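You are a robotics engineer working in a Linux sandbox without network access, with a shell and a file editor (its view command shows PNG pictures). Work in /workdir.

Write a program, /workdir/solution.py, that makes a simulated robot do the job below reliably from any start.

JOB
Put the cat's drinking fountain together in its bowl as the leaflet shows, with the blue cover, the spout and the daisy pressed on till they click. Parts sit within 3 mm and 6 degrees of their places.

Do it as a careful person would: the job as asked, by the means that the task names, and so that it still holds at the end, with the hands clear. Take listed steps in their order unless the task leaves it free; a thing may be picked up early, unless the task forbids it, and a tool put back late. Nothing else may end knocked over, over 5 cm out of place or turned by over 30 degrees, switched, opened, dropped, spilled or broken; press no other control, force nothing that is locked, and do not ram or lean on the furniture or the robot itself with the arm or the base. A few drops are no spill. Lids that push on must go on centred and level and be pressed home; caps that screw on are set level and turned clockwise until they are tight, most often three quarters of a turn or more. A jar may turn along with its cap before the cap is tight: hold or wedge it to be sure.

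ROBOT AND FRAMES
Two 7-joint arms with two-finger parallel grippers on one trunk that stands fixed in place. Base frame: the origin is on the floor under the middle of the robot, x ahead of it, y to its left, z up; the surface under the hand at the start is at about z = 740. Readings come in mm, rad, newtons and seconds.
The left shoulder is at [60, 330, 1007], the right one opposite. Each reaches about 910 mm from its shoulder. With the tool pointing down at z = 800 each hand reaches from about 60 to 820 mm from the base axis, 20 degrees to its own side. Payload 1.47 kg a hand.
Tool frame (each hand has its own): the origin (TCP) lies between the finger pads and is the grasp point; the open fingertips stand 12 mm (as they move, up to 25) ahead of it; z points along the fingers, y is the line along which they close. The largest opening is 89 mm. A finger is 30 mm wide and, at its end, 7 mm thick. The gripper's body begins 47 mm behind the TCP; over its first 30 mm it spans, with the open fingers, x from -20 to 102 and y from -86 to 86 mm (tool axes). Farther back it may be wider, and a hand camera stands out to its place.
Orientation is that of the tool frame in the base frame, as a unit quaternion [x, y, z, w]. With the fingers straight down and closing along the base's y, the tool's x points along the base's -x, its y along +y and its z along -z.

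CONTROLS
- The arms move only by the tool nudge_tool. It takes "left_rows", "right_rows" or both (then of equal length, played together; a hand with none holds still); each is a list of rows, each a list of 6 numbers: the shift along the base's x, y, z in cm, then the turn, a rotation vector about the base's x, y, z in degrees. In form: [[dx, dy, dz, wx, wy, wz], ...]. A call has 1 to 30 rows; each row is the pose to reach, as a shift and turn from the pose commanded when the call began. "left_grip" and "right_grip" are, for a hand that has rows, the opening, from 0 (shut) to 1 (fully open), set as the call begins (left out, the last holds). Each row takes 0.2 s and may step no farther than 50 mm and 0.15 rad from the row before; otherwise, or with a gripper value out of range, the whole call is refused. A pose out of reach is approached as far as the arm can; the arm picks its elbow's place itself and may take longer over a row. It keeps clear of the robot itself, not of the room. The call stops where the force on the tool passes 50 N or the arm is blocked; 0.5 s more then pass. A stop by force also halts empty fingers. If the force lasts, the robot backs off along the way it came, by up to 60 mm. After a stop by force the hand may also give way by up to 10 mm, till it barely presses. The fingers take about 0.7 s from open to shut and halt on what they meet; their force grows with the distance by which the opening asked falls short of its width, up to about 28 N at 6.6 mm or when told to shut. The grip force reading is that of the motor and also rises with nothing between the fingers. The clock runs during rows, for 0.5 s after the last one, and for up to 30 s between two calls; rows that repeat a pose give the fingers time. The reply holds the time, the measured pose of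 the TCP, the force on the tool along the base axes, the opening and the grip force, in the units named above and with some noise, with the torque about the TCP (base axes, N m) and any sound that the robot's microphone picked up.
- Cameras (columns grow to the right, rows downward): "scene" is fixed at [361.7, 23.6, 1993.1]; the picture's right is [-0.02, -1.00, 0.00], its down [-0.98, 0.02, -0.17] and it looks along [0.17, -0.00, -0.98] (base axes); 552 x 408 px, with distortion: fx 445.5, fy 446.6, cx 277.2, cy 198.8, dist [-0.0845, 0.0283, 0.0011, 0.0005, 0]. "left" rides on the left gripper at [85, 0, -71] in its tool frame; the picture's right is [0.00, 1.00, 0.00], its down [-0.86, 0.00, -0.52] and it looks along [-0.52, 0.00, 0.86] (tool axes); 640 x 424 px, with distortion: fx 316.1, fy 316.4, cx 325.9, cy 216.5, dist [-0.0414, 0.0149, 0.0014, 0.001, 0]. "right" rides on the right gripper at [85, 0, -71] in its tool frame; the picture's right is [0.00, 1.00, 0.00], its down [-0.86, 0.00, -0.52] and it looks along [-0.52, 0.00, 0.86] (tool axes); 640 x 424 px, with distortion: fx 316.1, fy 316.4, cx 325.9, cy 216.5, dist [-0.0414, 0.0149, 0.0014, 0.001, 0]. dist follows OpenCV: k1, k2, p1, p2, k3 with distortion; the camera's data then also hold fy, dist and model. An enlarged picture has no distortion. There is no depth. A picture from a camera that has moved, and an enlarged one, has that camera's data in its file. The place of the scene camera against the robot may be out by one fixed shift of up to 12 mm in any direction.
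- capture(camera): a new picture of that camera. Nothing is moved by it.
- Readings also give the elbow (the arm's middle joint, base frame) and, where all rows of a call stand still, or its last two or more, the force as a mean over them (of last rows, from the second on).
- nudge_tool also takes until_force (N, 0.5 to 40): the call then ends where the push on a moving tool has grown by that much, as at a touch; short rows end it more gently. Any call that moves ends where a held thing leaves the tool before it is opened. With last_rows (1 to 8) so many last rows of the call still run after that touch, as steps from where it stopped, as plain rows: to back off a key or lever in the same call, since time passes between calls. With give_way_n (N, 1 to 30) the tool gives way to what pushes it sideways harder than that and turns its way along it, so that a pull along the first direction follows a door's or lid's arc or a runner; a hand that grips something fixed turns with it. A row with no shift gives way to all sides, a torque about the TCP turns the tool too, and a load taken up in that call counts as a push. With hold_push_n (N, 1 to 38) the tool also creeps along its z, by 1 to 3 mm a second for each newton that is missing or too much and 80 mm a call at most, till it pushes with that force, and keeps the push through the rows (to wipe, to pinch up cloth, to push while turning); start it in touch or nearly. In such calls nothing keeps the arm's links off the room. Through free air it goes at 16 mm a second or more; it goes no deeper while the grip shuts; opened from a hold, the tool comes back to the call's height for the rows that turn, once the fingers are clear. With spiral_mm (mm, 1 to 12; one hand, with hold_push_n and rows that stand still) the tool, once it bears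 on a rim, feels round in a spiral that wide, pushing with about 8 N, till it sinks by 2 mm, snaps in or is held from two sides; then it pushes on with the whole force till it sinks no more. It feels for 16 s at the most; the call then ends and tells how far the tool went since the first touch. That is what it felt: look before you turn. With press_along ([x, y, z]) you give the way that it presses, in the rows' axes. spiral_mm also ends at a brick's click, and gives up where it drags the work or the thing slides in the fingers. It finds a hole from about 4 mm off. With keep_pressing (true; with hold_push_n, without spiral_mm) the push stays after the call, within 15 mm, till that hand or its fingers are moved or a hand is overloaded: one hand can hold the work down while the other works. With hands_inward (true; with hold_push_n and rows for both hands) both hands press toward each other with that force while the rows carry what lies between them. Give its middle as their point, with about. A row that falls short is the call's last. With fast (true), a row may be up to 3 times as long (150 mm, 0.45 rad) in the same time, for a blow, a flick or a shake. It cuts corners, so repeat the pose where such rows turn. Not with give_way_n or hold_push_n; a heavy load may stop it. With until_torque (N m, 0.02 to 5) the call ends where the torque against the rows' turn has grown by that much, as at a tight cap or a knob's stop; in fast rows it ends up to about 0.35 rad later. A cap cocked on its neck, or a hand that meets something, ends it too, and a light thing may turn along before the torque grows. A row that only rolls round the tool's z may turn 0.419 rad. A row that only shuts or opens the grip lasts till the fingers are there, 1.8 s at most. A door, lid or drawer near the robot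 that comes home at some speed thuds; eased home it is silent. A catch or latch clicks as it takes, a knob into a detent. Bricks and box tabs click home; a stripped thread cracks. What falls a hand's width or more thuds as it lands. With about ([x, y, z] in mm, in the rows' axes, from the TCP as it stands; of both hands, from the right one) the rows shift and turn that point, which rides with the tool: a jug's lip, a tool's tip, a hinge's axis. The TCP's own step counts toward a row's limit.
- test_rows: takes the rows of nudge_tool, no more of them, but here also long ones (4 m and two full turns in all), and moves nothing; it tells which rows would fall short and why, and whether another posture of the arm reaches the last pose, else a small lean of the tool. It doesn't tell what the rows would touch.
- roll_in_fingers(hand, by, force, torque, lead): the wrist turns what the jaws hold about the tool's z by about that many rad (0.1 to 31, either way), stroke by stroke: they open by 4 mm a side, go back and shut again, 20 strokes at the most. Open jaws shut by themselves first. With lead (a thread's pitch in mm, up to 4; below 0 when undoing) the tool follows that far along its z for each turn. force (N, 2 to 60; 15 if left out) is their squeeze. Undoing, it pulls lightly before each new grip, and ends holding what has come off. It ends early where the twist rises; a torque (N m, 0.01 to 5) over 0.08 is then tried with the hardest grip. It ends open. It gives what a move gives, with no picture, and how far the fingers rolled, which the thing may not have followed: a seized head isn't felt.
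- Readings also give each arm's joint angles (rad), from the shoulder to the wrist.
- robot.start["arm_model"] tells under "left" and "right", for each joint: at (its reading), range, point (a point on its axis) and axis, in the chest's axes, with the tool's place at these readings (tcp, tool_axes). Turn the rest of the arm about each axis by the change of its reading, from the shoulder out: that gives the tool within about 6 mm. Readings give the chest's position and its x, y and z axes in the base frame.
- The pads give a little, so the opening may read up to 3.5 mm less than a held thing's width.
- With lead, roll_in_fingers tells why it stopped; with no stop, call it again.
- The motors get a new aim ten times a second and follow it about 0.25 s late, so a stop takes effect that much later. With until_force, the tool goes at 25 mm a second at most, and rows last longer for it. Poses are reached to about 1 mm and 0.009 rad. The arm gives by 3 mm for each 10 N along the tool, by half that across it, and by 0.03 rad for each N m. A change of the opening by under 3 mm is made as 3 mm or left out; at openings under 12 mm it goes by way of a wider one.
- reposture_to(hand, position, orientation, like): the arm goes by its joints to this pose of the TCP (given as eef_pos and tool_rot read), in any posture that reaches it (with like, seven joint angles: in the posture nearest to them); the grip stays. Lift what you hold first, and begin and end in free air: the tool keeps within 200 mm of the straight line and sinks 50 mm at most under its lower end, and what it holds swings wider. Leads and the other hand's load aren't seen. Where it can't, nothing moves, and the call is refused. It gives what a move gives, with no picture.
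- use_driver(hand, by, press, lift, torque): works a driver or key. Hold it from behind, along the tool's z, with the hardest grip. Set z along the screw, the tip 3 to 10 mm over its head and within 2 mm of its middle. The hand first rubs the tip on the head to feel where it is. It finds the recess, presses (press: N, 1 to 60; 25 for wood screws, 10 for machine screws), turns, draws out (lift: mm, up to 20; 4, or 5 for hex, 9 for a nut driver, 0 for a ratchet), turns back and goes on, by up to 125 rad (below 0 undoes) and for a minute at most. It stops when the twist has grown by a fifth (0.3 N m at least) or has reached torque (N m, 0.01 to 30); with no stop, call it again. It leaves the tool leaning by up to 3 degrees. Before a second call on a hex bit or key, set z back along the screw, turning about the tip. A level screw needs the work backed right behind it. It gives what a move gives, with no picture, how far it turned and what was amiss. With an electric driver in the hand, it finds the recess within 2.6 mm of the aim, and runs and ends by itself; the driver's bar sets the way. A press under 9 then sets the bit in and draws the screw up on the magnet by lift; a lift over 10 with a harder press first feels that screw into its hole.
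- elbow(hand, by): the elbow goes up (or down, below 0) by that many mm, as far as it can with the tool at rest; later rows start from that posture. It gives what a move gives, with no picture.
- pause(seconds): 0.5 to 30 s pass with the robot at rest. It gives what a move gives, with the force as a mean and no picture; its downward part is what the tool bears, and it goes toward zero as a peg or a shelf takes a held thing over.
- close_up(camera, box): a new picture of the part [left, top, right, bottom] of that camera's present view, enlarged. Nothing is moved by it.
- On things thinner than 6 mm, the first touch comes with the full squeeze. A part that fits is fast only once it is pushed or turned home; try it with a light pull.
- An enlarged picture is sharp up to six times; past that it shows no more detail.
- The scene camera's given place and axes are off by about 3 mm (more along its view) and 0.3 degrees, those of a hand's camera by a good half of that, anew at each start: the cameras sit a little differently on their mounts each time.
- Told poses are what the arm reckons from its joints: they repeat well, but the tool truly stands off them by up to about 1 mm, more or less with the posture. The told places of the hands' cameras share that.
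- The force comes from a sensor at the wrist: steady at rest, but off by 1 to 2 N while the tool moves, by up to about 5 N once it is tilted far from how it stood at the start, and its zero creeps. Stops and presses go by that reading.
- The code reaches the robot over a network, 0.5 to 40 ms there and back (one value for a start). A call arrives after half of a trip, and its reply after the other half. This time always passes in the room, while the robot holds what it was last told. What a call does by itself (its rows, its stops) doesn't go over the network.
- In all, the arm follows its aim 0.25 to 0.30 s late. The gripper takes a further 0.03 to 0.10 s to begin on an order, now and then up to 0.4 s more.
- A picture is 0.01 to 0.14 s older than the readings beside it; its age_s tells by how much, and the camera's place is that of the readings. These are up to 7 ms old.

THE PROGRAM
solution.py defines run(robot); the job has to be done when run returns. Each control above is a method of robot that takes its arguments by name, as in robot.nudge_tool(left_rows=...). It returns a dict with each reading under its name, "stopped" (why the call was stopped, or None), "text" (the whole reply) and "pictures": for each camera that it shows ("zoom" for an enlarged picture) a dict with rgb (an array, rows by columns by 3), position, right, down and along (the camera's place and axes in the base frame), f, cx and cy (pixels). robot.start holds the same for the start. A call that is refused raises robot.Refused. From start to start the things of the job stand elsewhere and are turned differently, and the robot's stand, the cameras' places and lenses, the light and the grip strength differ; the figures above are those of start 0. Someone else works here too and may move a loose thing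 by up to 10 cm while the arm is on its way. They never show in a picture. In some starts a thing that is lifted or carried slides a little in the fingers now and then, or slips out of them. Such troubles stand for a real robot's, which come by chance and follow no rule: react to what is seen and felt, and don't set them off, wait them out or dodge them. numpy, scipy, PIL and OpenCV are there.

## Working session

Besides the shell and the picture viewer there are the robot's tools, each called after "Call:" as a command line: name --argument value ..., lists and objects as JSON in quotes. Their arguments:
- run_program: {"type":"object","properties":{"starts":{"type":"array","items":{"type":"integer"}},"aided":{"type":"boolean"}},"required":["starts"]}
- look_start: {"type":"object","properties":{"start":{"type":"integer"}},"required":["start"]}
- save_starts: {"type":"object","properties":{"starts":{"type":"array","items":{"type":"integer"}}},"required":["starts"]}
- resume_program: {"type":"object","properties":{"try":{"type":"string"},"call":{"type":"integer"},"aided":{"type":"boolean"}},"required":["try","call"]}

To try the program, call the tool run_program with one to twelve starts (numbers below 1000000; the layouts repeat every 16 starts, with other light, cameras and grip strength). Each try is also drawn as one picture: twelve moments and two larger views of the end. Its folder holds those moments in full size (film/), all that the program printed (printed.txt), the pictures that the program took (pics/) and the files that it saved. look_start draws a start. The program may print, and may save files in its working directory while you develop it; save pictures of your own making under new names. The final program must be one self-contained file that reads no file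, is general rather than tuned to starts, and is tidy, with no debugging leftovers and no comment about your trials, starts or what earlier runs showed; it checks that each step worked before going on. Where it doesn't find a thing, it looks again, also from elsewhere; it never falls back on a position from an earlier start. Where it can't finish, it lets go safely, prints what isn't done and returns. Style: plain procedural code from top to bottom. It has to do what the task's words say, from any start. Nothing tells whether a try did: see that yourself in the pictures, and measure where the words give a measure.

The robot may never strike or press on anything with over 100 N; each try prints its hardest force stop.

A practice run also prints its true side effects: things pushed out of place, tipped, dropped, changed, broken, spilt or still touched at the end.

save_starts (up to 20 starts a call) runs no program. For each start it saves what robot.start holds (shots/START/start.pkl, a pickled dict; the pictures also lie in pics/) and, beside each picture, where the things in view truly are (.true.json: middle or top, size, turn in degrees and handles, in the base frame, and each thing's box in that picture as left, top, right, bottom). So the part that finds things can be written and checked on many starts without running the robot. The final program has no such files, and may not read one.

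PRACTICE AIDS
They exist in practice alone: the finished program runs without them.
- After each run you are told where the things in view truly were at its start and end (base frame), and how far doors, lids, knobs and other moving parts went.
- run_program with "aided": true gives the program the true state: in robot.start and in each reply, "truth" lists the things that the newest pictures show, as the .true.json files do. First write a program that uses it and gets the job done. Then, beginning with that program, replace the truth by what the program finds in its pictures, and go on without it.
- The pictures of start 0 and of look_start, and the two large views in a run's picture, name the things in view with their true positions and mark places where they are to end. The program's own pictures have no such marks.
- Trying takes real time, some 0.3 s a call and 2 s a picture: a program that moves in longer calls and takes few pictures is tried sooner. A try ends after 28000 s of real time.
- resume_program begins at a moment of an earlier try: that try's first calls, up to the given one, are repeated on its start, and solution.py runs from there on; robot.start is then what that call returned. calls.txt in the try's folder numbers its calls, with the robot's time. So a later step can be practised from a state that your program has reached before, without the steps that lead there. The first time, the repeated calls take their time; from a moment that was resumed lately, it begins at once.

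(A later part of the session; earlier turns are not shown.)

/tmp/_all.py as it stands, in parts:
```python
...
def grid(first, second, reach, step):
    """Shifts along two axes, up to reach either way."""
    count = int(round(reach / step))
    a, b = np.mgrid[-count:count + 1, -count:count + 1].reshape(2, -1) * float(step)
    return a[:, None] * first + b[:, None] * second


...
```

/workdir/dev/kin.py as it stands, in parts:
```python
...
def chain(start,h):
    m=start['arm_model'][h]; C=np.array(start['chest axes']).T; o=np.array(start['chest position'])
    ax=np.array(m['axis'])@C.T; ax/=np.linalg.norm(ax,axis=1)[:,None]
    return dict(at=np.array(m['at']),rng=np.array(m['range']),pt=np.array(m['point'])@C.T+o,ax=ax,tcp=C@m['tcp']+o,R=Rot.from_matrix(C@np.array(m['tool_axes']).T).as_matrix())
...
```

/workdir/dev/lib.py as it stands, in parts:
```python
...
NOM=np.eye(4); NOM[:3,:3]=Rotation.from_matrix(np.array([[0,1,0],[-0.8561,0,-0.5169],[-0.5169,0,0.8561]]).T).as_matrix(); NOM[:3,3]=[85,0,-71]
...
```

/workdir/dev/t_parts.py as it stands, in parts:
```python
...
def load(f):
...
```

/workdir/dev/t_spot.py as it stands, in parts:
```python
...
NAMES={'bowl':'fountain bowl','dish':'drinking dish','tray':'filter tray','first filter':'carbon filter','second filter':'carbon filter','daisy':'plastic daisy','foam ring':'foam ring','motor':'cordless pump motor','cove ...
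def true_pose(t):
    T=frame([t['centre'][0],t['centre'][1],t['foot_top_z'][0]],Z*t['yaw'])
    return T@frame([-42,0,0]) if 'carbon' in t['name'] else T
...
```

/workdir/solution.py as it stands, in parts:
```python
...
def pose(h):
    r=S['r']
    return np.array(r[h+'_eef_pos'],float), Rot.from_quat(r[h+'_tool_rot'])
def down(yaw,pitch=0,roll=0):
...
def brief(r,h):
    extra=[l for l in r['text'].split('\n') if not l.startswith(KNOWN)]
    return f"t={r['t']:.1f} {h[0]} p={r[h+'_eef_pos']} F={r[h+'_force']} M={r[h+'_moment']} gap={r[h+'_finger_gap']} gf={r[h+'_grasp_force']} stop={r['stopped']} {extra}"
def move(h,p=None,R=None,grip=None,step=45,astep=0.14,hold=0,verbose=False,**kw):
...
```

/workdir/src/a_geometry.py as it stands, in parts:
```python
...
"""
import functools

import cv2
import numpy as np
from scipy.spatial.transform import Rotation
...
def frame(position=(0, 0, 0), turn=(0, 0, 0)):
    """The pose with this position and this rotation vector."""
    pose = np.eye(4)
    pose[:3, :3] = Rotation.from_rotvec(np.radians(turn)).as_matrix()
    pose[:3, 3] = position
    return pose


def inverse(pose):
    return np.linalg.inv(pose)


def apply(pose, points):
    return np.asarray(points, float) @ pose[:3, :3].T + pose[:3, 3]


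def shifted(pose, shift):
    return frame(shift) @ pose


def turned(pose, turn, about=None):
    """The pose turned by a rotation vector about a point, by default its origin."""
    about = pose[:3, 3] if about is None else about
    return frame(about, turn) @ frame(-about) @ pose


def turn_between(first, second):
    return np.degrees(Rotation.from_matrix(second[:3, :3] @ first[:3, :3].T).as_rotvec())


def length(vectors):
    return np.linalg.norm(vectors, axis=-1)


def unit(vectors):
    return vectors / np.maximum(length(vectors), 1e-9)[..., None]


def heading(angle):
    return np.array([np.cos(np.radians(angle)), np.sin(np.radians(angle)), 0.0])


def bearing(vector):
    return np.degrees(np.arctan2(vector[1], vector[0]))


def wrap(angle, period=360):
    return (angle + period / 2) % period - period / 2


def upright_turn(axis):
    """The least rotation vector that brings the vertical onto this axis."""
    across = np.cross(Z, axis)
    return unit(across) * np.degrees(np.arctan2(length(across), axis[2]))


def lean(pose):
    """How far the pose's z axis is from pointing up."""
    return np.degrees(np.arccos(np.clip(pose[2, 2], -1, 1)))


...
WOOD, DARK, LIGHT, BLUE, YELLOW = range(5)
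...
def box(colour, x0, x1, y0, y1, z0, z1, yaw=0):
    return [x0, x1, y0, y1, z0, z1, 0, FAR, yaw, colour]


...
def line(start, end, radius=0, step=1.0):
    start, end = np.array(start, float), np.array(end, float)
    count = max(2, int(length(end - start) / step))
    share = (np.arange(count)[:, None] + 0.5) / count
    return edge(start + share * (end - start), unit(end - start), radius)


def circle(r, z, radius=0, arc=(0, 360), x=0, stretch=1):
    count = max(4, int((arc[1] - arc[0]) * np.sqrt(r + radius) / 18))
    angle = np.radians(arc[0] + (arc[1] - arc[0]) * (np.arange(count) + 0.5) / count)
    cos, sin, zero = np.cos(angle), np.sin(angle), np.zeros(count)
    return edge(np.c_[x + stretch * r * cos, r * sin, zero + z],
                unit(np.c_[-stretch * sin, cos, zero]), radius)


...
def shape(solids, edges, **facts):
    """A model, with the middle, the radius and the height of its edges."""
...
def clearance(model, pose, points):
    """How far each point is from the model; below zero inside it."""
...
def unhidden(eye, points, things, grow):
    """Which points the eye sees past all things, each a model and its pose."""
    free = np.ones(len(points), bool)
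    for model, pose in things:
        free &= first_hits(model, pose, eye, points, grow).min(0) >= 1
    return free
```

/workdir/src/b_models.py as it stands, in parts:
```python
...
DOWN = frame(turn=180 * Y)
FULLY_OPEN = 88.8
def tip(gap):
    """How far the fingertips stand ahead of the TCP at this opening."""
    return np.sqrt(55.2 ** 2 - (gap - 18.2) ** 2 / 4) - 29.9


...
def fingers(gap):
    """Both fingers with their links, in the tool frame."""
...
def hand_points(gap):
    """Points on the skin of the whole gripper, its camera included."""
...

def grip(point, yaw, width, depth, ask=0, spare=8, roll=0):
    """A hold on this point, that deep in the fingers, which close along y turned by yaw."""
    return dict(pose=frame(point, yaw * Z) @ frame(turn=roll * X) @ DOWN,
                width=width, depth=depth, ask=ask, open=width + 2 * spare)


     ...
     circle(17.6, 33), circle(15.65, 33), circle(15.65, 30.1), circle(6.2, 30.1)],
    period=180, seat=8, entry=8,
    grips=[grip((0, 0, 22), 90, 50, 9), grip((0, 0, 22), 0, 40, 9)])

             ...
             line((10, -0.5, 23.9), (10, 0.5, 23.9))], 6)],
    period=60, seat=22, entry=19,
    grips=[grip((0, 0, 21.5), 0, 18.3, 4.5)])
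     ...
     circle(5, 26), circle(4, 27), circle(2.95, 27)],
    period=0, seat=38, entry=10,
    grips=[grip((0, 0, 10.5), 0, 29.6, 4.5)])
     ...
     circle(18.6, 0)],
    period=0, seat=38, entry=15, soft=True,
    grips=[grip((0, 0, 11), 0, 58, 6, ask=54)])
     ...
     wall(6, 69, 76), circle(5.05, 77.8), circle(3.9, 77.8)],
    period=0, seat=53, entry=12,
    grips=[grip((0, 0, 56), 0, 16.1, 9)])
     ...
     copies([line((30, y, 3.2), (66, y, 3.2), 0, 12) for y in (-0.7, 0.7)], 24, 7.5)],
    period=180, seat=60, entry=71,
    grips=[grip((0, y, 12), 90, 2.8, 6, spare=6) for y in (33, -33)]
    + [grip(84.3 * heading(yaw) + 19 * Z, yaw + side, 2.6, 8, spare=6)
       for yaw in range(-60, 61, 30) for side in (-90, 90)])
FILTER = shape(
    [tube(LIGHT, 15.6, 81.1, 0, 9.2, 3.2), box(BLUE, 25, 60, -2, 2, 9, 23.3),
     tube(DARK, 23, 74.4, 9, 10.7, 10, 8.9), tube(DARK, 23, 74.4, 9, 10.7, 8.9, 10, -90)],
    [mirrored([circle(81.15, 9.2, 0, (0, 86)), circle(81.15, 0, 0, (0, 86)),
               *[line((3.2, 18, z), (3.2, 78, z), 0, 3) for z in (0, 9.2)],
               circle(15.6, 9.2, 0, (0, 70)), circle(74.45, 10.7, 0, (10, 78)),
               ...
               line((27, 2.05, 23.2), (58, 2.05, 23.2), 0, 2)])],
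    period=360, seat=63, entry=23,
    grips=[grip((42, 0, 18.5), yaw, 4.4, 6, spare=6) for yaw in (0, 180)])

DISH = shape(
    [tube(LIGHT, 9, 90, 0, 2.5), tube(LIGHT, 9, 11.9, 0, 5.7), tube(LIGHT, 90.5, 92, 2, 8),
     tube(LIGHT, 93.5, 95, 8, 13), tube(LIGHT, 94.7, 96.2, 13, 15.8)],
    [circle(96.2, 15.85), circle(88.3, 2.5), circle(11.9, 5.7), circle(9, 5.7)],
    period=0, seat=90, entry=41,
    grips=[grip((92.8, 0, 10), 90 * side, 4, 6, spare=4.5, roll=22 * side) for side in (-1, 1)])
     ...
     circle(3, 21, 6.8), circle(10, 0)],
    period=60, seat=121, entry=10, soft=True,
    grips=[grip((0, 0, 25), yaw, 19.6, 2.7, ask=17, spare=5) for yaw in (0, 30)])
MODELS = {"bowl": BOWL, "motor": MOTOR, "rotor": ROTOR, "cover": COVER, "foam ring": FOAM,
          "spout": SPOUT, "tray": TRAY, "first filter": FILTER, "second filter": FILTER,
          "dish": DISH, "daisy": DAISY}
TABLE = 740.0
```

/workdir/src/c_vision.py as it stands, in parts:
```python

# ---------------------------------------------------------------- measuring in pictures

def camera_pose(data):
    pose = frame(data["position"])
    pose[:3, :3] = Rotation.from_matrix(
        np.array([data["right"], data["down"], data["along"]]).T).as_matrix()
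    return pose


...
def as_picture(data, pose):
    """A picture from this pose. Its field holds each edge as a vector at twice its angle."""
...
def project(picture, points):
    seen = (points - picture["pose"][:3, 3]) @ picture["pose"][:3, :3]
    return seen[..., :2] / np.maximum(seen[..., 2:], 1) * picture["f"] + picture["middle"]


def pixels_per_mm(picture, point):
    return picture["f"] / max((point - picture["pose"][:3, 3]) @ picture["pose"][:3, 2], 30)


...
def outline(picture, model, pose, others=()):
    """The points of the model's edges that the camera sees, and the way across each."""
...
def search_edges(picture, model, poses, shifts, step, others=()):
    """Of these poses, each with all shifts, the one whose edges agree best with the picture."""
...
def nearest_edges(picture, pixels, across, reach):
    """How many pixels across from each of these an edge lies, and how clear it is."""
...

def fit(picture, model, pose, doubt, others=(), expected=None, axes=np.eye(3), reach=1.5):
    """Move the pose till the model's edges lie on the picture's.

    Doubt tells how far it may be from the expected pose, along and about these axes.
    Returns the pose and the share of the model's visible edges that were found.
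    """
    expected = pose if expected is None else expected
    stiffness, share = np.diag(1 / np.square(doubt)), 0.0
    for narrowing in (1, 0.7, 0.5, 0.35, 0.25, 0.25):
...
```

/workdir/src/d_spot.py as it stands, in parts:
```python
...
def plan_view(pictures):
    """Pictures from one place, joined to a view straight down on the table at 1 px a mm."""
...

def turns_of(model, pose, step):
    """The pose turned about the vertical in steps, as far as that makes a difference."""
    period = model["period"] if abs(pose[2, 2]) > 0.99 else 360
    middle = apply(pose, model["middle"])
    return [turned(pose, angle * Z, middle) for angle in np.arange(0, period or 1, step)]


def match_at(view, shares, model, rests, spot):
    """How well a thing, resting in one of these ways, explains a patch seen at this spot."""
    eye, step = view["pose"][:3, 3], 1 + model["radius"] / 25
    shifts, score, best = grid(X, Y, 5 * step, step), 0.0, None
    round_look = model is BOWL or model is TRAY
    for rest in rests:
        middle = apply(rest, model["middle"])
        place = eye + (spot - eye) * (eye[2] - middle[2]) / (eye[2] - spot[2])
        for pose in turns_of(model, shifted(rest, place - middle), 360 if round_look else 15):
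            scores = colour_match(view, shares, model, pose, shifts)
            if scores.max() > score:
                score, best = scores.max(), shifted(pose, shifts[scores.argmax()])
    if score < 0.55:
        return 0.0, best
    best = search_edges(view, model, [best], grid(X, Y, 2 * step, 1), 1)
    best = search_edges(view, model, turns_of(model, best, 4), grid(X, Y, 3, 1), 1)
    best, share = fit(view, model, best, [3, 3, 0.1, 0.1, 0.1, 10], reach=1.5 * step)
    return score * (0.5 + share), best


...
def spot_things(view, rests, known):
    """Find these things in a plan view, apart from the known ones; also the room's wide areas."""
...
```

```bash
cd /workdir; python3 - <<'E'
s=open('src/d_spot.py').read()
s=s.replace('''    best = search_edges(view, model, [best], grid(X, Y, 2 * step, 1), 1)
    best = search_edges(view, model, turns_of(model, best, 4), grid(X, Y, 3, 1), 1)
''','''    best = search_edges(view, model, turns_of(model, best, 12), grid(X, Y, 6 + 2.5 * step, 2), 2)
    best = search_edges(view, model, turns_of(model, best, 4), grid(X, Y, 3, 1), 1)
''').replace("reach=1.5 * step)","reach=3)")
open('src/d_spot.py','w').write(s)
E
python3 dev/t_spot.py 0 1 | sed 's/[a-z]\{3\} //g; s/-0/0/g'
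```

```text
t0 6s [3. 7.] 12/0 1,0|11/8 2,0|13/5 0,0|12/12 1,0|12/12 1,0|13/0 1,0|10/6 0,0|9/6 1,0|9/0 1,0|11/8 1,0|9/5 0,0
t1 6s [-3. -4.] 12/0 0,0|11/8 3,0|12/5 2,-1|12/11 3,-1|11/12 4,-1|12/0 1,-1|10/6 1,0|9/7 2,0|10/0 1,0|12/5 1,0|11/0 2,1
t2 7s [-3. -2.] 11/0 1,1|10/8 1,0|9/5 4,0|12/11 2,0|11/12 0,0|11/0 0,0|9/5 1,0|10/6 1,0|9/0 1,0|10/5 1,0|8/5 1,-5
t3 6s [-9.  6.] 11/0 1,1|10/8 3,0|12/5 3,0|13/12 1,0|12/13 2,0|12/0 1,1|12/7 2,0|11/6 1,0|10/0 1,0|11/5 3,0|12/0 1,1
t4 6s [ 5. -5.] 12/0 1,0|10/8 3,0|11/5 3,0|13/12 3,0|12/13 1,0|12/0 1,0|9/7 2,0|10/7 1,0|10/0 1,0|10/6 2,0|10/4 1,0
t5 6s [15. 10.] 10/0 0,0|12/8 2,0|10/5 1,2|11/11 0,1|11/11 1,0|12/0 1,0|9/6 1,0|10/6 1,0|10/0 0,0|11/5 1,0|12/5 0,0
t6 7s [-3. 13.] 12/0 0,0|12/9 1,0|13/5 1,0|12/11 1,0|11/12 1,0|13/0 1,1|11/6 1,0|10/7 1,0|11/0 1,0|12/5 1,0|12/0 0,0
t7 6s [-5.  2.] 11/0 1,0|12/8 2,0|11/5 1,0|13/12 2,-1|12/13 2,0|12/0 0,0|9/6 1,0|8/7 2,-1|10/0 1,0|11/5 1,0|13/5 1,1
t10 7s [3. 9.] 12/0 0,0|12/8 0,0|13/6 1,0|13/12 1,0|12/13 1,0|13/0 1,0|10/6 1,0|10/7 1,0|10/0 0,0|12/6 1,0|12/0 1,0
t11 6s [-1. -6.] 12/0 1,0|11/8 1,0|11/5 1,0|12/11 1,0|11/12 0,0|12/0 1,0|10/6 1,0|7/7 1,0|9/0 1,0|11/5 0,0|10/5 1,0
t12 7s [ 5. -4.] 12/0 0,0|12/8 2,0|12/5 2,-1|13/12 2,-1|12/13 2,0|13/0 1,0|11/6 0,0|10/7 2,-1|10/0 2,0|11/7 1,0|9/5 1,1
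t13 6s [-9.  2.] 11/0 0,0|11/8 2,0|11/5 2,0|12/0 2,0|MISSING|12/0 2,0|10/6 1,0|10/7 2,0|10/0 1,0|11/5 1,0|11/5 1,0
t14 7s [ 4. 14.] 10/0 1,2|11/8 2,0|11/5 1,0|11/11 2,1|11/11 2,0|12/0 1,0|10/7 2,0|10/7 0,0|10/0 1,0|11/5 3,0|10/0 1,9
t15 7s [ 1. 10.] 10/0 0,0|12/8 2,0|12/6 2,0|12/12 1,0|12/12 1,0|12/0 0,0|9/7 1,0|10/6 1,0|10/0 1,0|12/6 1,0|11/5 1,0
t8 8s [ 4. -5.] 11/0 1,0|9/7 4,0|10/5 2,0|12/12 2,0|12/12 3,0|11/0 1,0|9/6 2,0|8/6 3,-1|9/0 1,0|11/6 1,0|6/4 4,28
t9 7s [-7. -3.] 12/0 0,0|10/8 4,0|12/5 2,0|12/11 1,0|11/12 3,0|13/0 2,-1|12/6 2,0|10/7 0,0|9/0 1,0|11/5 1,0|12/4 1,0
t13 8s [-9.  1.] 12/0 0,0|12/8 2,0|12/5 2,0|12/12 2,0|12/12 2,0|13/0 1,0|10/6 1,0|10/7 2,0|10/0 1,0|11/6 1,0|12/5 1,0
t19 7s [-4. -4.] 13/0 0,0|12/8 1,0|13/6 1,0|13/12 0,0|12/13 0,0|13/0 0,0|11/7 0,0|11/7 1,0|9/0 1,0|10/6 1,0|11/4 0,0
t22 8s [  7. -13.] 12/0 0,0|13/8 0,0|13/5 0,0|12/12 0,0|12/12 1,0|13/0 1,0|11/6 1,0|11/7 0,0|11/0 1,0|12/7 1,0|10/5 0,0
t31 7s [5. 9.] 11/0 0,0|11/8 0,0|13/6 1,0|12/11 1,-1|11/12 0,0|13/0 1,0|9/8 1,0|10/6 0,0|11/0 1,0|12/5 1,0|12/5 0,0
t42 7s [ 4. -8.] 11/0 0,0|11/8 0,0|13/6 1,0|12/12 0,0|12/12 0,-1|13/0 1,0|9/6 0,0|10/7 1,0|11/0 1,0|11/5 1,0|8/5 1,-1
t55 9s [ 9. 0.] 12/0 1,0|13/8 0,0|13/6 0,0|12/11 0,0|11/12 1,0|13/0 1,0|11/6 0,0|10/7 1,0|12/0 1,0|12/7 1,0|11/0 0,0
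```

```bash
cd /workdir; cat > /tmp/c.py <<'E'
import json,pickle,sys; sys.path.insert(0,'dev'); from kin import *
np.set_printoptions(precision=2,suppress=True,linewidth=200)
L=json.load(open('runs/012_start4/press.json')); st=pickle.load(open('runs/013_start4/data.pkl','rb'))['start']
print(st['arm_model']['left'].keys(), st['arm_model']['left']['range'])
A=[];b=[];tag=[]
for i in range(0,len(L),8):
    g=L[i:i+8]; h=g[0]['h']; m=chain(st,h)
    for a,c in ((1,2),(2,3),(3,4),(1,4)):
        x,y=g[a],g[c]; p,R,J,_=fk(m,np.array(y['j']))
        W=np.r_[np.array(y['F'])-x['F'],1000*(np.array(y['M'])-x['M'])]
        d=(np.array(y['p'])-y['cp'])-(np.array(x['p'])-x['cp']); tau=J.T@W
        A.append(J[:3]*tau); b.append(d)
        if (a,c)==(1,4): print(h,np.array(y['p']),'F',W[:3],'M',W[3:],'defl',d,'rot',np.degrees((Rot.from_quat(y['q'])*Rot.from_quat(x['q']).inv()).as_rotvec()))
from scipy.optimize import nnls
c,r=nnls(np.vstack(A)*1e-6,np.hstack(b)); print('compl (1e-6 rad/Nmm)',c,'res',(np.vstack(A)*1e-6@c-np.hstack(b)).reshape(-1,4,3)[:,3])
E
python3 /tmp/c.py
```

```text
dict_keys(['at', 'range', 'point', 'axis', 'slides', 'tcp', 'tool_axes']) [[-3.05433, 3.05433], [-2.02458, 2.05949], [-3.05433, 3.05433], [-0.05236, 3.15905], [-3.05433, 3.05433], [-1.65806, 3.10669], [-3.05433, 3.05433]]
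left [400.1 249.6 764.5] F [-13.    3.2  32.9] M [ 90. 280.  10.] defl [ 0.   0.  11.9] rot [0. 0. 0.]
left [480.3 550.  764.4] F [-10.5  -6.3  27.3] M [-80. 300. -20.] defl [ 0.1  0.1 11.9] rot [0. 0. 0.]
left [640.4 550.7 764.4] F [-8.7 -4.  19.3] M [-100.  310.  -10.] defl [ 0.   0.1 12. ] rot [-0.   -0.    0.11]
right [ 400.9 -450.2  764.7] F [-1.5  0.6  5.2] M [-10. 100. -30.] defl [ 0.8 -0.5 12.3] rot [0. 0. 0.]
right [ 560.4 -549.8  764.6] F [-12.2   1.4  23.5] M [220. 180.  50.] defl [ 0.  -0.1 12. ] rot [0.   0.   0.16]
right [ 720.3 -550.3  764.5] F [-9.   2.  16.8] M [ 80. 290.  40.] defl [ 0.3 -0.2 12. ] rot [ 0.11 -0.   -0.11]
compl (1e-6 rad/Nmm) [     0.11      2.74      3.        0.18      4.69     16.79 122701.64] res [[  0.29  -1.17  -5.98]
 [  0.99  -1.15  -3.88]
 [  1.01   1.53   1.32]
 [ -0.59   0.65 -12.09]
 [  0.24  -0.15  -2.53]
 [  0.7    0.16   3.84]]
```

```bash
cd /workdir; cat > /tmp/c.py <<'E'
import json,pickle,sys; sys.path.insert(0,'dev'); from kin import *
np.set_printoptions(precision=2,suppress=True,linewidth=200)
L=json.load(open('runs/012_start4/press.json')); st=pickle.load(open('runs/013_start4/data.pkl','rb'))['start']
A=[];b=[];Js=[]
for i in range(0,len(L),8):
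    g=L[i:i+8]; h=g[0]['h']; m=chain(st,h)
    if i==24: continue
    x,y=g[1],g[4]; p,R,J,_=fk(m,np.array(y['j']))
    W=np.r_[np.array(y['F'])-x['F'],1000*(np.array(y['M'])-x['M'])]
    d=(np.array(y['p'])-y['cp'])-(np.array(x['p'])-x['cp']); tau=J.T@W
    dq=np.linalg.pinv(np.vstack([J[:3],J[3:]*200]))@np.r_[d,0,0,0]
    print('tau',tau/1000,'dq',dq*1000,'moved',(np.array(y['j'])-x['j'])*1000)
    A.append(np.vstack([J[:3],J[3:]*100])[:,:6]*tau[:6]); b.append(np.r_[d,0,0,0]); Js.append(J)
from scipy.optimize import nnls
c,r=nnls(np.vstack(A)*1e-6,np.hstack(b)); print('compl (1e-6 rad/Nmm)',c,'res\n',(np.vstack(A)*1e-6@c-np.hstack(b)).reshape(-1,6))
for J in Js: v=(J[:,:6]*c*1e-6)@J[:,:6].T@np.r_[0,0,-10,0,0,0]; print(v[:3],np.degrees(v[3:]))
E
python3 /tmp/c.py
```

```text
tau [-0.06 -7.75 -0.17 -1.79 -0.01  1.11  0.01] dq [  0.9  -44.    -5.95  -0.47 -25.91  43.28  18.67] moved [ 1.  3.  0. -1.  1.  0. -4.]
tau [ 0.35 -8.06 -1.99 -2.18 -0.35  1.15 -0.02] dq [ 17.31 -29.3  -22.97   1.28 -29.05  24.68  20.21] moved [-6.  5.  4. -4.  2.  3. -2.]
tau [ 0.41 -8.35 -2.98 -2.57 -0.51  1.1  -0.01] dq [  6.13 -20.33 -10.9    0.33 -11.23  19.72   5.68] moved [-3.  1.  3. -2.  0.  0.  0.]
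tau [-1.93  6.68  4.58 -1.76  0.8   1.25 -0.05] dq [-12.42  18.56  21.42   1.53  19.76  17.65  -9.33] moved [ 0. -5.  0. -4. -2.  1. -2.]
tau [-0.62  8.61  2.8  -2.53  0.44  1.24 -0.04] dq [-0.48 16.57  6.58 -3.88  7.07 19.35 -3.32] moved [ 3. -5.  4. -9. -4.  4. -2.]
compl (1e-6 rad/Nmm) [ 1.52  2.43  3.48  2.05 17.99 20.61] res
 [[ 0.54 -1.03 -6.18 -0.41  0.19  0.05]
 [ 1.17 -0.74 -3.81 -1.19 -0.46 -0.05]
 [ 0.93  1.97  1.52 -0.21 -0.35 -0.18]
 [-0.29  0.03 -2.04 -0.66  0.87 -0.38]
 [ 0.08 -0.01  3.49  0.01  0.01 -0.39]]
[-8.54  2.41 -5.61] [ 0.48  1.62 -0.  ]
[-7.29 -5.26 -7.31] [-0.81  1.49 -0.12]
[ -8.28  -6.17 -12.61] [-0.94  1.82 -0.1 ]
[-9.39 -0.91 -9.32] [ 0.24  1.71 -0.21]
[ -9.65   1.39 -15.22] [0.33 2.11 0.07]
```

```bash
cd /workdir; python3 - <<'E'
s=open('src/c_vision.py').read()
a=s.index('def fit(')
s=s[:a]+'''def fit(picture, model, pose, doubt, others=(), expected=None, axes=np.eye(3), pivot=None,
        reach=1.5):
    """Move the pose till the model's edges lie on the picture's.

    Doubt tells how far it may be from the expected pose, along these axes and about them
    at the pivot. Returns the pose and the share of the visible edges that were found.
    """
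    expected = pose if expected is None else expected
    pivot = model["middle"] if pivot is None else pivot
    stiffness, share = np.diag(1 / np.square(doubt)), 0.0
    for narrowing in (1, 0.7, 0.5, 0.35, 0.25, 0.25):
        points, across = outline(picture, model, pose, others)
        if len(points) < 15:
            return pose, 0.0
        scale, about = pixels_per_mm(picture, points.mean(0)), apply(pose, pivot)
        window = max(2.5, reach * narrowing * scale)
        pixels = project(picture, points)
        offsets, clear = nearest_edges(picture, pixels, across, window)
        moves = [a + 0 * points for a in axes.T]
        moves += [np.cross(np.radians(a), points - about) for a in axes.T]
        effect = np.array([((project(picture, points + m / 10) - pixels) * across).sum(1) * 10
                           for m in moves]).T
        strayed = np.r_[(about - apply(expected, pivot)) @ axes, turn_between(expected, pose) @ axes]
        noise, change = 0.3 + 0.08 * scale, np.zeros(6)
        for softness in (1, 0.6, 0.4, 0.3):
            misfit = (offsets - effect @ change) / max(noise, softness * window)
            weight = clear / (1 + misfit ** 2) ** 2 * min(1, 40 / len(points)) / noise ** 2
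            change = np.linalg.solve(effect.T * weight @ effect + stiffness,
                                     effect.T * weight @ offsets - stiffness @ strayed)
        pose = shifted(turned(pose, axes @ change[3:], about), axes @ change[:3])
        share = np.mean((clear > 0.5) & (np.abs(offsets - effect @ change) < 0.8 + 0.2 * scale))
    return pose, share


def turns_of(model, pose, step, span=180):
    """The pose turned about the vertical in steps, as far as that makes a difference."""
    period = model["period"] if abs(pose[2, 2]) > 0.99 else 360
    count = int(min(span, period / 2) / step)
    middle = apply(pose, model["middle"])
    return [turned(pose, k * step * Z, middle) for k in sorted(range(-count, count + 1), key=abs)]


def locate(picture, model, pose, others, reach, span=0, tilt=0.1):
    """Find a resting thing up to reach from this pose, and turned by up to span."""
    while reach > 1:
        step = max(0.5, reach / 8)
        turn = min(10, 80 * step / model["radius"])
        pose = search_edges(picture, model, turns_of(model, pose, turn, span),
                            grid(X, Y, reach, step), step, others)
        reach, span = 1.5 * step, min(span, turn)
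    yaw = 3 if model["period"] or lean(pose) > 10 else 0.01
    return fit(picture, model, pose, [2, 2, 0.3 + 0.3 * tilt, tilt, tilt, yaw], others, reach=1)
'''
open('src/c_vision.py','w').write(s)
s=open('src/d_spot.py').read()
a=s.index('def turns_of'); b=s.index('def match_at')
s=s[:a]+s[b:]
open('src/d_spot.py','w').write(s)
s=open('src/a_geometry.py').read()
s=s.replace('import functools\n','import functools\nimport re\nfrom types import SimpleNamespace\n')
open('src/a_geometry.py','w').write(s)
s=open('src/b_models.py').read()
s=s.replace("period=180, seat=8, entry=8,","period=180, seat=8, entry=8, on=[\"bowl\"],")
s=s.replace("period=60, seat=22, entry=19,","period=60, seat=22, entry=19, drop=4, on=[\"motor\"],")
s=s.replace("period=0, seat=38, entry=10,","period=0, seat=38, entry=10, on=[\"motor\"], press=(15, 14),")
s=s.replace("period=0, seat=38, entry=15, soft=True,","period=0, seat=38, entry=15, on=[\"motor\", \"cover\"], soft=True,")
s=s.replace("period=0, seat=53, entry=12,","period=0, seat=53, entry=12, on=[\"cover\"], press=(78, 0),")
s=s.replace("period=180, seat=60, entry=71,","period=180, seat=60, entry=71, on=[\"spout\", \"bowl\"],")
s=s.replace("period=360, seat=63, entry=23,","period=360, seat=63, entry=23, on=[\"tray\"],")
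s=s.replace("period=0, seat=90, entry=41,","period=0, seat=90, entry=41, on=[\"spout\"],")
s=s.replace("period=60, seat=121, entry=10, soft=True,","period=60, seat=121, entry=10, on=[\"spout\"], press=(27.5, 0), soft=True,")
s=s.replace('''def grip(point, yaw, width, depth, ask=0, spare=8, roll=0):''','''def grip(point, yaw, width, depth, ask=0, spare=8, roll=0, cost=0):''')
s=s.replace("open=width + 2 * spare)","open=round(width + 2 * spare), cost=cost)")
s=s.replace("grip((0, 0, 22), 0, 40, 9)]","grip((0, 0, 22), 0, 40, 9, cost=1)]")
s=s.replace('''    grips=[grip((0, y, 12), 90, 2.8, 6, spare=6) for y in (33, -33)]
    + [grip(84.3 * heading(yaw) + 19 * Z, yaw + side, 2.6, 8, spare=6)''','''    grips=[grip((0, 33, 12), 90, 2.8, 6, spare=6)]
    + [grip(84.3 * heading(yaw) + 19 * Z, yaw + side, 2.6, 8, spare=6, cost=3)''')
s=s.replace("6, spare=6) for yaw in (0, 180)]","6, spare=6, cost=yaw / 100) for yaw in (0, 180)]")
open('src/b_models.py','w').write(s)
E
cat > src/e_motion.py <<'E'


# ---------------------------------------------------------------- moving
# The job holds the robot, its last reading, the sounds heard, the poses of the things,
# the names of those that are in place, the hand at work and what that hand holds.
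# A step that goes wrong raises RuntimeError.

SIDE = {"left": 1, "right": -1}


def shoulder(hand):
    return np.array([60.0, 330 * SIDE[hand], 1007])


def upright_tool(position, camera):
    """The tool pointing down, with its camera toward this bearing."""
    return frame(position, (camera + 180) * Z) @ DOWN


def tilt_of(tool):
    return upright_turn(-tool[:3, 2])


def camera_bearing(tool):
    return bearing(turned(tool, -tilt_of(tool))[:3, 0])


def wrist(hand, tool):
    """How far the wrist is turned from the middle of its range."""
    return wrap(camera_bearing(tool) - bearing(tool[:3, 3] - shoulder(hand)))


def stretch(hand, tool):
    """How far the wrist is from the shoulder; 649 with the arm straight."""
    arm = apply(tool, -247 * Z) - shoulder(hand)
    along = arm @ tool[:3, 2]
    return np.hypot(along, length(arm - along * tool[:3, 2]) - 76)


def read(job, name, hand=None):
    return np.array(job.reading[f"{hand or job.hand}_{name}"], float)


def tool_pose(job, hand=None):
    pose = frame(read(job, "eef_pos", hand))
    pose[:3, :3] = Rotation.from_quat(read(job, "tool_rot", hand)).as_matrix()
    return pose


def note(job, reply):
    """Keep a reply; tells whether its call ran to the end."""
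    job.reading = reply
    job.heard += re.findall(r"snap|click|pop", " ".join(re.findall(r"heard.*", reply["text"])))
    if job.held and "left the tool" in (reply["stopped"] or ""):
        lose(job)
    return not reply["stopped"]


def lose(job):
    name, job.held = job.held.name, None
    job.poses.pop(name, None)
    raise RuntimeError(f"the {name} slipped out of the fingers")


def send(job, rows, gap=None, **guards):
    """Play rows of shifts in mm and turns in degrees."""
    guards[job.hand + "_rows"] = (np.array(rows) / [10, 10, 10, 1, 1, 1]).tolist()
    if gap is not None:
        guards[job.hand + "_grip"] = float(min(1, gap / FULLY_OPEN))
    return note(job, job.robot.nudge_tool(**guards))


def set_gap(job, gap):
    send(job, np.zeros((4, 6)), gap)


def follow(job, poses, gap=None, **guards):
    start, poses = tool_pose(job), poses + poses[-1:] * 2
    for first in range(0, len(poses), 30):
        some = poses[first:first + 30]
        rows = [[*(pose - start)[:3, 3], *turn_between(start, pose)] for pose in some]
        if not send(job, rows, None if first else gap, **guards):
            return False
        start = some[-1]
    return True


def path(hand, start, end, step, ease=False):
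    """Poses on a straight line, turning the way that keeps the wrist in its range."""
    shift, lean_by = (end - start)[:3, 3], tilt_of(end) - tilt_of(start)
    swing = wrap(bearing(end[:3, 3] - shoulder(hand)) - bearing(start[:3, 3] - shoulder(hand)))
    turn = wrist(hand, end) - wrist(hand, start) + swing
    count = max(length(shift) / step, np.hypot(turn, length(lean_by)) / 7.5)
    shares = np.linspace(0, 1, int(count * (1.6 if ease else 1)) + 2)[1:]
    return [turned(upright_tool(start[:3, 3] + s * shift, camera_bearing(start) + s * turn),
                   tilt_of(start) + s * lean_by)
            for s in (np.sin(shares * np.pi / 2) ** 2 if ease else shares)]


def glide(job, tool, step=10, gap=None, **guards):
    return follow(job, path(job.hand, tool_pose(job), tool, step), gap, **guards)


def settle(job, tool):
    """Correct the last fraction of a millimetre, in free air."""
    for _ in range(3):
        now = tool_pose(job)
        if length((tool - now)[:3, 3]) < 0.25 and length(turn_between(now, tool)) < 0.3:
            return
        glide(job, tool, 4)
    if length((tool - tool_pose(job))[:3, 3]) > 2:
        raise RuntimeError("the arm falls short of its aim")


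def approach(job, tool):
    """Go to a pose near other things, ready to stop at a touch."""
    if not glide(job, tool, 5, until_force=5):
        raise RuntimeError("the hand met something on its way")
    settle(job, tool)


def overhead(job, tool, load=None):
    """The pose raised till the hand, and the points of its load, clear all things."""
    points = hand_points(40) if load is None else np.vstack([hand_points(40), load])
    top = max([TABLE + 90] + [apply(pose, MODELS[name]["edges"][:, :3])[:, 2].max()
                              for name, pose in job.poses.items()
                              if not (job.held and name == job.held.name)])
    return shifted(tool, max(0, top + 18 - apply(tool, points)[:, 2].min()) * Z)


def load_of(model, in_hand):
    return apply(in_hand, model["edges"][::3, :3])


def travel(job, tool, gap=None):
    """Rise clear of all things and go to over this pose."""
    load = job.held and load_of(job.held.model, job.held.pose)
    now = tool_pose(job)
    high, end = overhead(job, now, load), overhead(job, tool, load)
    step = 28 if job.held else 45
    rise = path(job.hand, now, high, step / 2, True) if high[2, 3] > now[2, 3] + 1 else []
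    if rise and not follow(job, rise):
        raise RuntimeError("the hand was stopped as it rose")
    if not follow(job, path(job.hand, tool_pose(job), end, step, True), gap):
        raise RuntimeError("the hand was stopped on its way")


def rest_pose(hand):
    return upright_tool([200, 490 * SIDE[hand], 1000], 49 * SIDE[hand])


def park(job):
    if job.hand:
        travel(job, rest_pose(job.hand))
    job.hand = None


def use(job, hand):
    """Work with this hand, with the other one out of the way."""
    if hand != job.hand:
        park(job)
    job.hand = hand


def reposture(job, tool, like):
    note(job, job.robot.reposture_to(
        hand=job.hand, position=tool[:3, 3].tolist(), like=like,
        orientation=Rotation.from_matrix(tool[:3, :3]).as_quat().tolist()))


# ---------------------------------------------------------------- looking

def enlarged(job, camera, pose, points):
    """The data of a picture that just holds these points, for a camera at this pose."""
    lens = job.lenses[camera]
    size = np.array(lens["rgb"].shape[1::-1])
    pixels = project(dict(pose=pose, f=lens["f"], middle=[lens["cx"], lens["cy"]]), points)
    low, high = np.clip([pixels.min(0) - 6, pixels.max(0) + 6], 0, size)
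    span = size * np.clip(np.max((high - low) / size), 1 / 6, 1)
    corner = np.clip((low + high - span) / 2, 0, size - span)
    corners = [int(value) for value in (*corner, *(corner + span))]
    return job.robot.close_up(camera=camera, box=corners)["pictures"]["zoom"]


def look(job, model, pose, margin):
    """A picture of a thing from the working hand. It also tells the tool's pose."""
    mount = job.mounts[job.hand]
    points = apply(pose, model["edges"][:, :3]) + grid(X, Y, 1, 1)[:, None] * margin
    data = enlarged(job, job.hand, tool_pose(job) @ mount, points.reshape(-1, 3))
    tool = camera_pose(data) @ inverse(job.told_mounts[job.hand])
    return dict(as_picture(data, tool @ mount), tool=tool)


def in_the_way(job, picture, name):
    """All that may hide this thing in a picture from the working hand."""
    held = job.held and job.held.name
    things = [(MODELS[other], pose) for other, pose in job.poses.items()
              if other not in (name, held) and length((pose - picture["tool"])[:2, 3]) < 260]
    if held and held != name:
        things.append((job.held.model, picture["tool"] @ job.held.pose))
    return things + [(fingers(read(job, "finger_gap")), picture["tool"])]


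def calibrate(job, hand):
    """Find how the camera really sits on its hand, from the fingers in its picture."""
    for camera in (-40, 20, -100):
        travel(job, upright_tool([520, 300 * SIDE[hand], 930], camera * SIDE[hand]), 36)
        model = fingers(read(job, "finger_gap"))
        job.mounts[hand] = job.told_mounts[hand]
        picture = look(job, model, tool_pose(job), 6)
        tool = picture["tool"]
        rough = search_edges(picture, model, [tool], grid(X, Y, 8, 0.5), 0.5)
        seen, share = fit(picture, model, rough, [2, 2, 2, 0.2, 0.2, 0.2], expected=tool)
        if share > 0.7:
            job.mounts[hand] = inverse(seen) @ picture["pose"]
            return
E
cat > src/f_plan.py <<'E'


# ---------------------------------------------------------------- choosing how to take and put

def obstacles(job, but):
    return [(MODELS[name], pose) for name, pose in job.poses.items() if name != but] + job.room


def room_for(points, things):
    """The least distance of these points from the things, up to 12 mm."""
    least = 12.0
    for model, pose in things:
        near = points[length(points - apply(pose, model["middle"]))
                      < np.hypot(model["radius"], model["height"] / 2) + 15]
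        if len(near):
            least = min(least, clearance(model, pose, near).min())
    return least


def posture_cost(hand, tool, top):
    """How awkward this pose, and the way up from it, is for the arm."""
    tilt, turn = length(tilt_of(tool)), abs(wrist(hand, tool))
    far = max(stretch(hand, tool), stretch(hand, shifted(tool, max(0, top - tool[2, 3]) * Z)))
    if tilt > 52 or turn > 135 or far > 638:
        return np.inf
    return tilt / 12 + (turn / 100) ** 2 + max(0, far - 600) / 20


def backed(tool, distance):
    return tool @ frame(-distance * Z)


def crowding_cost(tool, gap, things, least):
    """How narrow it is for the open hand at this pose and on its way there."""
    near = backed(tool, 30)
    way = [tool, backed(tool, 15)] + [shifted(near, rise * Z) for rise in (0, 20, 45, 75)]
    way += [shifted(tool, rise * Z) for rise in (25, 60) if length(tilt_of(tool)) > 3]
    points = np.vstack([apply(pose, hand_points(gap)) for pose in way])
    room = room_for(points[points[:, 2] < TABLE + 200], things)
    return np.inf if room < least or points[:, 2].min() < TABLE + 1 else (12 - room) / 6


def alike(model, pose):
    """The poses in which the thing looks just the same."""
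    return [pose @ frame(turn=angle * Z) for angle in range(0, 360, model["period"] or 15)]


def cheapest(options, further_cost, limit=np.inf):
    """Of options, each a first cost and a pose, the best one once the further cost is added."""
    best = limit, None
    for cost, pose in sorted(options, key=lambda option: option[0]):
        if cost >= best[0]:
            break
        cost += further_cost(pose)
        if cost < best[0]:
            best = cost, pose
    return best if best[1] is not None else (np.inf, None)


def best_taking(job, hand, name, hold, gap, limit):
    """The cost and the tool's pose for taking the part where it lies, with this hold."""
    model, pose, things = MODELS[name], job.poses[name], obstacles(job, name)
    top = overhead(job, DOWN)[2, 3] + 20
    now = tool_pose(job, hand)

    def further_cost(tool):
        eye = (backed(tool, 30) @ job.mounts[hand])[:3, 3]
        seen = unhidden(eye, apply(pose, model["edges"][::9, :3]), things, 0).mean()
        if room_for(apply(tool, hand_points(gap)), [(model, pose)]) < 0:
            return np.inf
        return crowding_cost(tool, gap, things, 3) + 6 * (1 - seen)

    tools = [same @ hold for same in alike(model, pose)]
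    options = [(posture_cost(hand, tool, top) + (hand == job.hand) * length(turn_between(now, tool))
                / 400, tool) for tool in tools]
    return cheapest(options, further_cost, limit)


def best_putting(job, hand, name, hold, gap, goals, limit=np.inf):
    """The cost and the part's pose for putting it on one of the goals, with this hold."""
    model, things = MODELS[name], obstacles(job, name)
    top = overhead(job, DOWN)[2, 3] + 45

    def further_cost(goal):
        if goal[2, 3] < TABLE + 5 or lean(goal) > 5:
            return crowding_cost(goal @ hold, gap, things, 3)
        return crowding_cost(shifted(goal @ hold, model.get("drop", 0) * Z), gap, things, 1)

    options = [(posture_cost(hand, same @ hold, top) + cost, same)
               for cost, goal in goals for same in alike(model, goal)]
    return cheapest(options, further_cost, limit)


def holds(model, tipped):
    """The ways to hold a part, the best first: cost, grip and the tool's pose on the part."""
    tilts = range(-180, 180, 15) if tipped else range(-40, 41, 8)
    ways = [(one["cost"] + abs(aside) / 9 + (depth < one["depth"]) * 2, one,
             one["pose"] @ frame(turn=tilt * Y) @ frame([aside, 0, depth - tip(one["width"])]))
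            for one in model["grips"] for tilt in sorted(tilts, key=abs) for aside in (0, 9, -9)
            for depth in {one["depth"], min(one["depth"], 4)}]
    return sorted(ways, key=lambda way: way[0])


def plan_move(job, name, goals):
    """The best hand, grip, taking pose and goal for moving a part; None if there is none."""
    best, least = None, np.inf
    for own_cost, one, hold in holds(MODELS[name], lean(job.poses[name]) > 10):
        for hand in SIDE:
            cost = own_cost + 0.3 * (hand != job.hand)
            taking, tool = best_taking(job, hand, name, hold, one["open"], least - cost)
            if tool is not None:
                putting, goal = best_putting(job, hand, name, hold, one["open"], goals,
                                             least - cost - taking)
                if goal is not None:
                    least = cost + taking + putting
                    best = SimpleNamespace(hand=hand, grip=one, tool=tool, goal=goal)
    return best


def seats(job, name):
    """Where the part belongs, as goals of no cost."""
    model = MODELS[name]
    place = np.mean([job.poses[other][:3, 3] for other in model["on"]], 0)
    place[2] = job.poses["bowl"][2, 3] + model["seat"]
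    if model is not FILTER:
        return [(0, frame(place, bearing(job.poses["bowl"][:, 0]) * Z))]
    taken = [job.poses[other][:3, 0] for other in job.placed if MODELS[other] is FILTER]
    halves = [frame(place, (bearing(job.poses["tray"][:, 0]) + turn) * Z) for turn in (0, 180)]
    return [(0, half) for half in halves if all(half[:3, 0] @ way < 0 for way in taken)]


def free_places(job, name, near, rests):
    """Goals on the table, in easy reach and with room all round, the nearest first."""
    model, places = MODELS[name], grid(X, Y, 480, 30) + [540, 0, TABLE]
    reach = np.min([length((places - shoulder(hand))[:, :2]) for hand in SIDE], 0)
    room = np.min([length((places - apply(pose, other["middle"]))[:, :2]) - other["radius"]
                   for other, pose in obstacles(job, name)], 0) - model["radius"]
    cost = length((places - near)[:, :2]) / 200 + np.maximum(0, 70 - room) / 10
    cost[(room < 20) | (reach > 620) | (np.abs(places[:, 0] - 540) > 150)
         | (np.abs(places[:, 1]) > 530 - model["radius"])] = np.inf
    return [(cost[k], shifted(pose, (places[k] - apply(pose, model["middle"])) * [1, 1, 0]))
            for k in np.argsort(cost)[:4] if np.isfinite(cost[k])
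            for rest in rests for pose in turns_of(dict(model, period=360), rest, 45)[:8]]
E
cat > src/g_job.py <<'E'


# ---------------------------------------------------------------- finding the parts

UPRIGHT = frame(TABLE * Z)


def leaflet(room):
    """The leaflet behind the parts, as steps that lean away from its foot."""
    rows, columns = np.nonzero(room[:300, 230:-230])
    if len(rows) < 500:
        return []
    foot, ends = 1020 - rows.max(), 450 - np.array([columns.max(), columns.min()])
    half = (ends[1] - ends[0]) / 2
    steps = [box(LIGHT, 0.55 * z, 200, -half, half, z, z + 30) for z in range(0, 270, 30)]
    model = shape(steps, [line((0, -half, 0), (200, half, 270))])
    return [(model, frame([foot, ends.mean(), TABLE]))]


def survey(job):
    """Find every loose thing with the scene camera."""
    park(job)
    eye = camera_pose(job.lenses["scene"])
    tiles = [enlarged(job, "scene", eye, grid(185 * X, 225 * Y, 1, 1) + [x, y, TABLE])
             for x in (470, 820) for y in (-430, 0, 430)]
    view = plan_view([as_picture(tile, shifted(camera_pose(tile), job.scene_shift))
                      for tile in tiles])
    rests = {name: [UPRIGHT] for name in MODELS if name not in job.placed}
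    known = [(MODELS[name], job.poses[name]) for name in job.placed]
    found, room = spot_things(view, rests, known)
    job.poses = {name: job.poses[name] for name in job.placed} | found
    job.room = leaflet(room)


def measure(job, name, reach, span=0, tilt=0.1):
    """Measure a resting thing with the hand camera; None if it isn't seen there."""
    model, pose = MODELS[name], job.poses[name]
    picture = look(job, model, pose, reach + 2)
    pose, share = locate(picture, model, pose, in_the_way(job, picture, name), reach, span, tilt)
    return pose if share > 0.42 else None


def move_stack(job, name, pose):
    """A thing in the bowl was seen at this pose, so all that is in place is there with it."""
    change = pose @ inverse(job.poses[name])
    for other in job.placed:
        job.poses[other] = change @ job.poses[other]


def hover(job, point, height, gap, hands=SIDE):
    """Bring an upright hand over a point; returns the tool's pose with the fingertips on it."""
    options = []
    for hand in hands:
        now = wrist(hand, tool_pose(job, hand))
        for turn in range(-90, 91, 15):
            tool = upright_tool(point + tip(gap) * Z, bearing(point - shoulder(hand)) + turn)
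            cost = posture_cost(hand, tool, tool[2, 3] + height) + (hand != job.hand)
            options.append((cost + abs(turn - now) / 100, hand, tool))
    cost, hand, tool = min(options, key=lambda option: option[0])
    if not np.isfinite(cost):
        raise RuntimeError("the bowl is out of reach")
    use(job, hand)
    travel(job, shifted(tool, height * Z), gap)
    return tool


def find_bowl(job):
    """Measure the bowl with a hand camera, and by it how far the scene camera is out."""
    rough = job.poses["bowl"]
    hover(job, apply(rough, 90 * Z), 75, 88)
    pose = measure(job, "bowl", 20, 90)
    if pose is None:
        raise RuntimeError("the bowl isn't where it was seen")
    job.scene_shift = (pose - rough)[:3, 3] * [1, 1, 0]
    job.poses = {name: shifted(old, job.scene_shift) for name, old in job.poses.items()}
    job.room = [(model, shifted(old, job.scene_shift)) for model, old in job.room]
    job.poses["bowl"] = pose
    job.placed.append("bowl")


# ---------------------------------------------------------------- taking a part

def plan_for(job, name):
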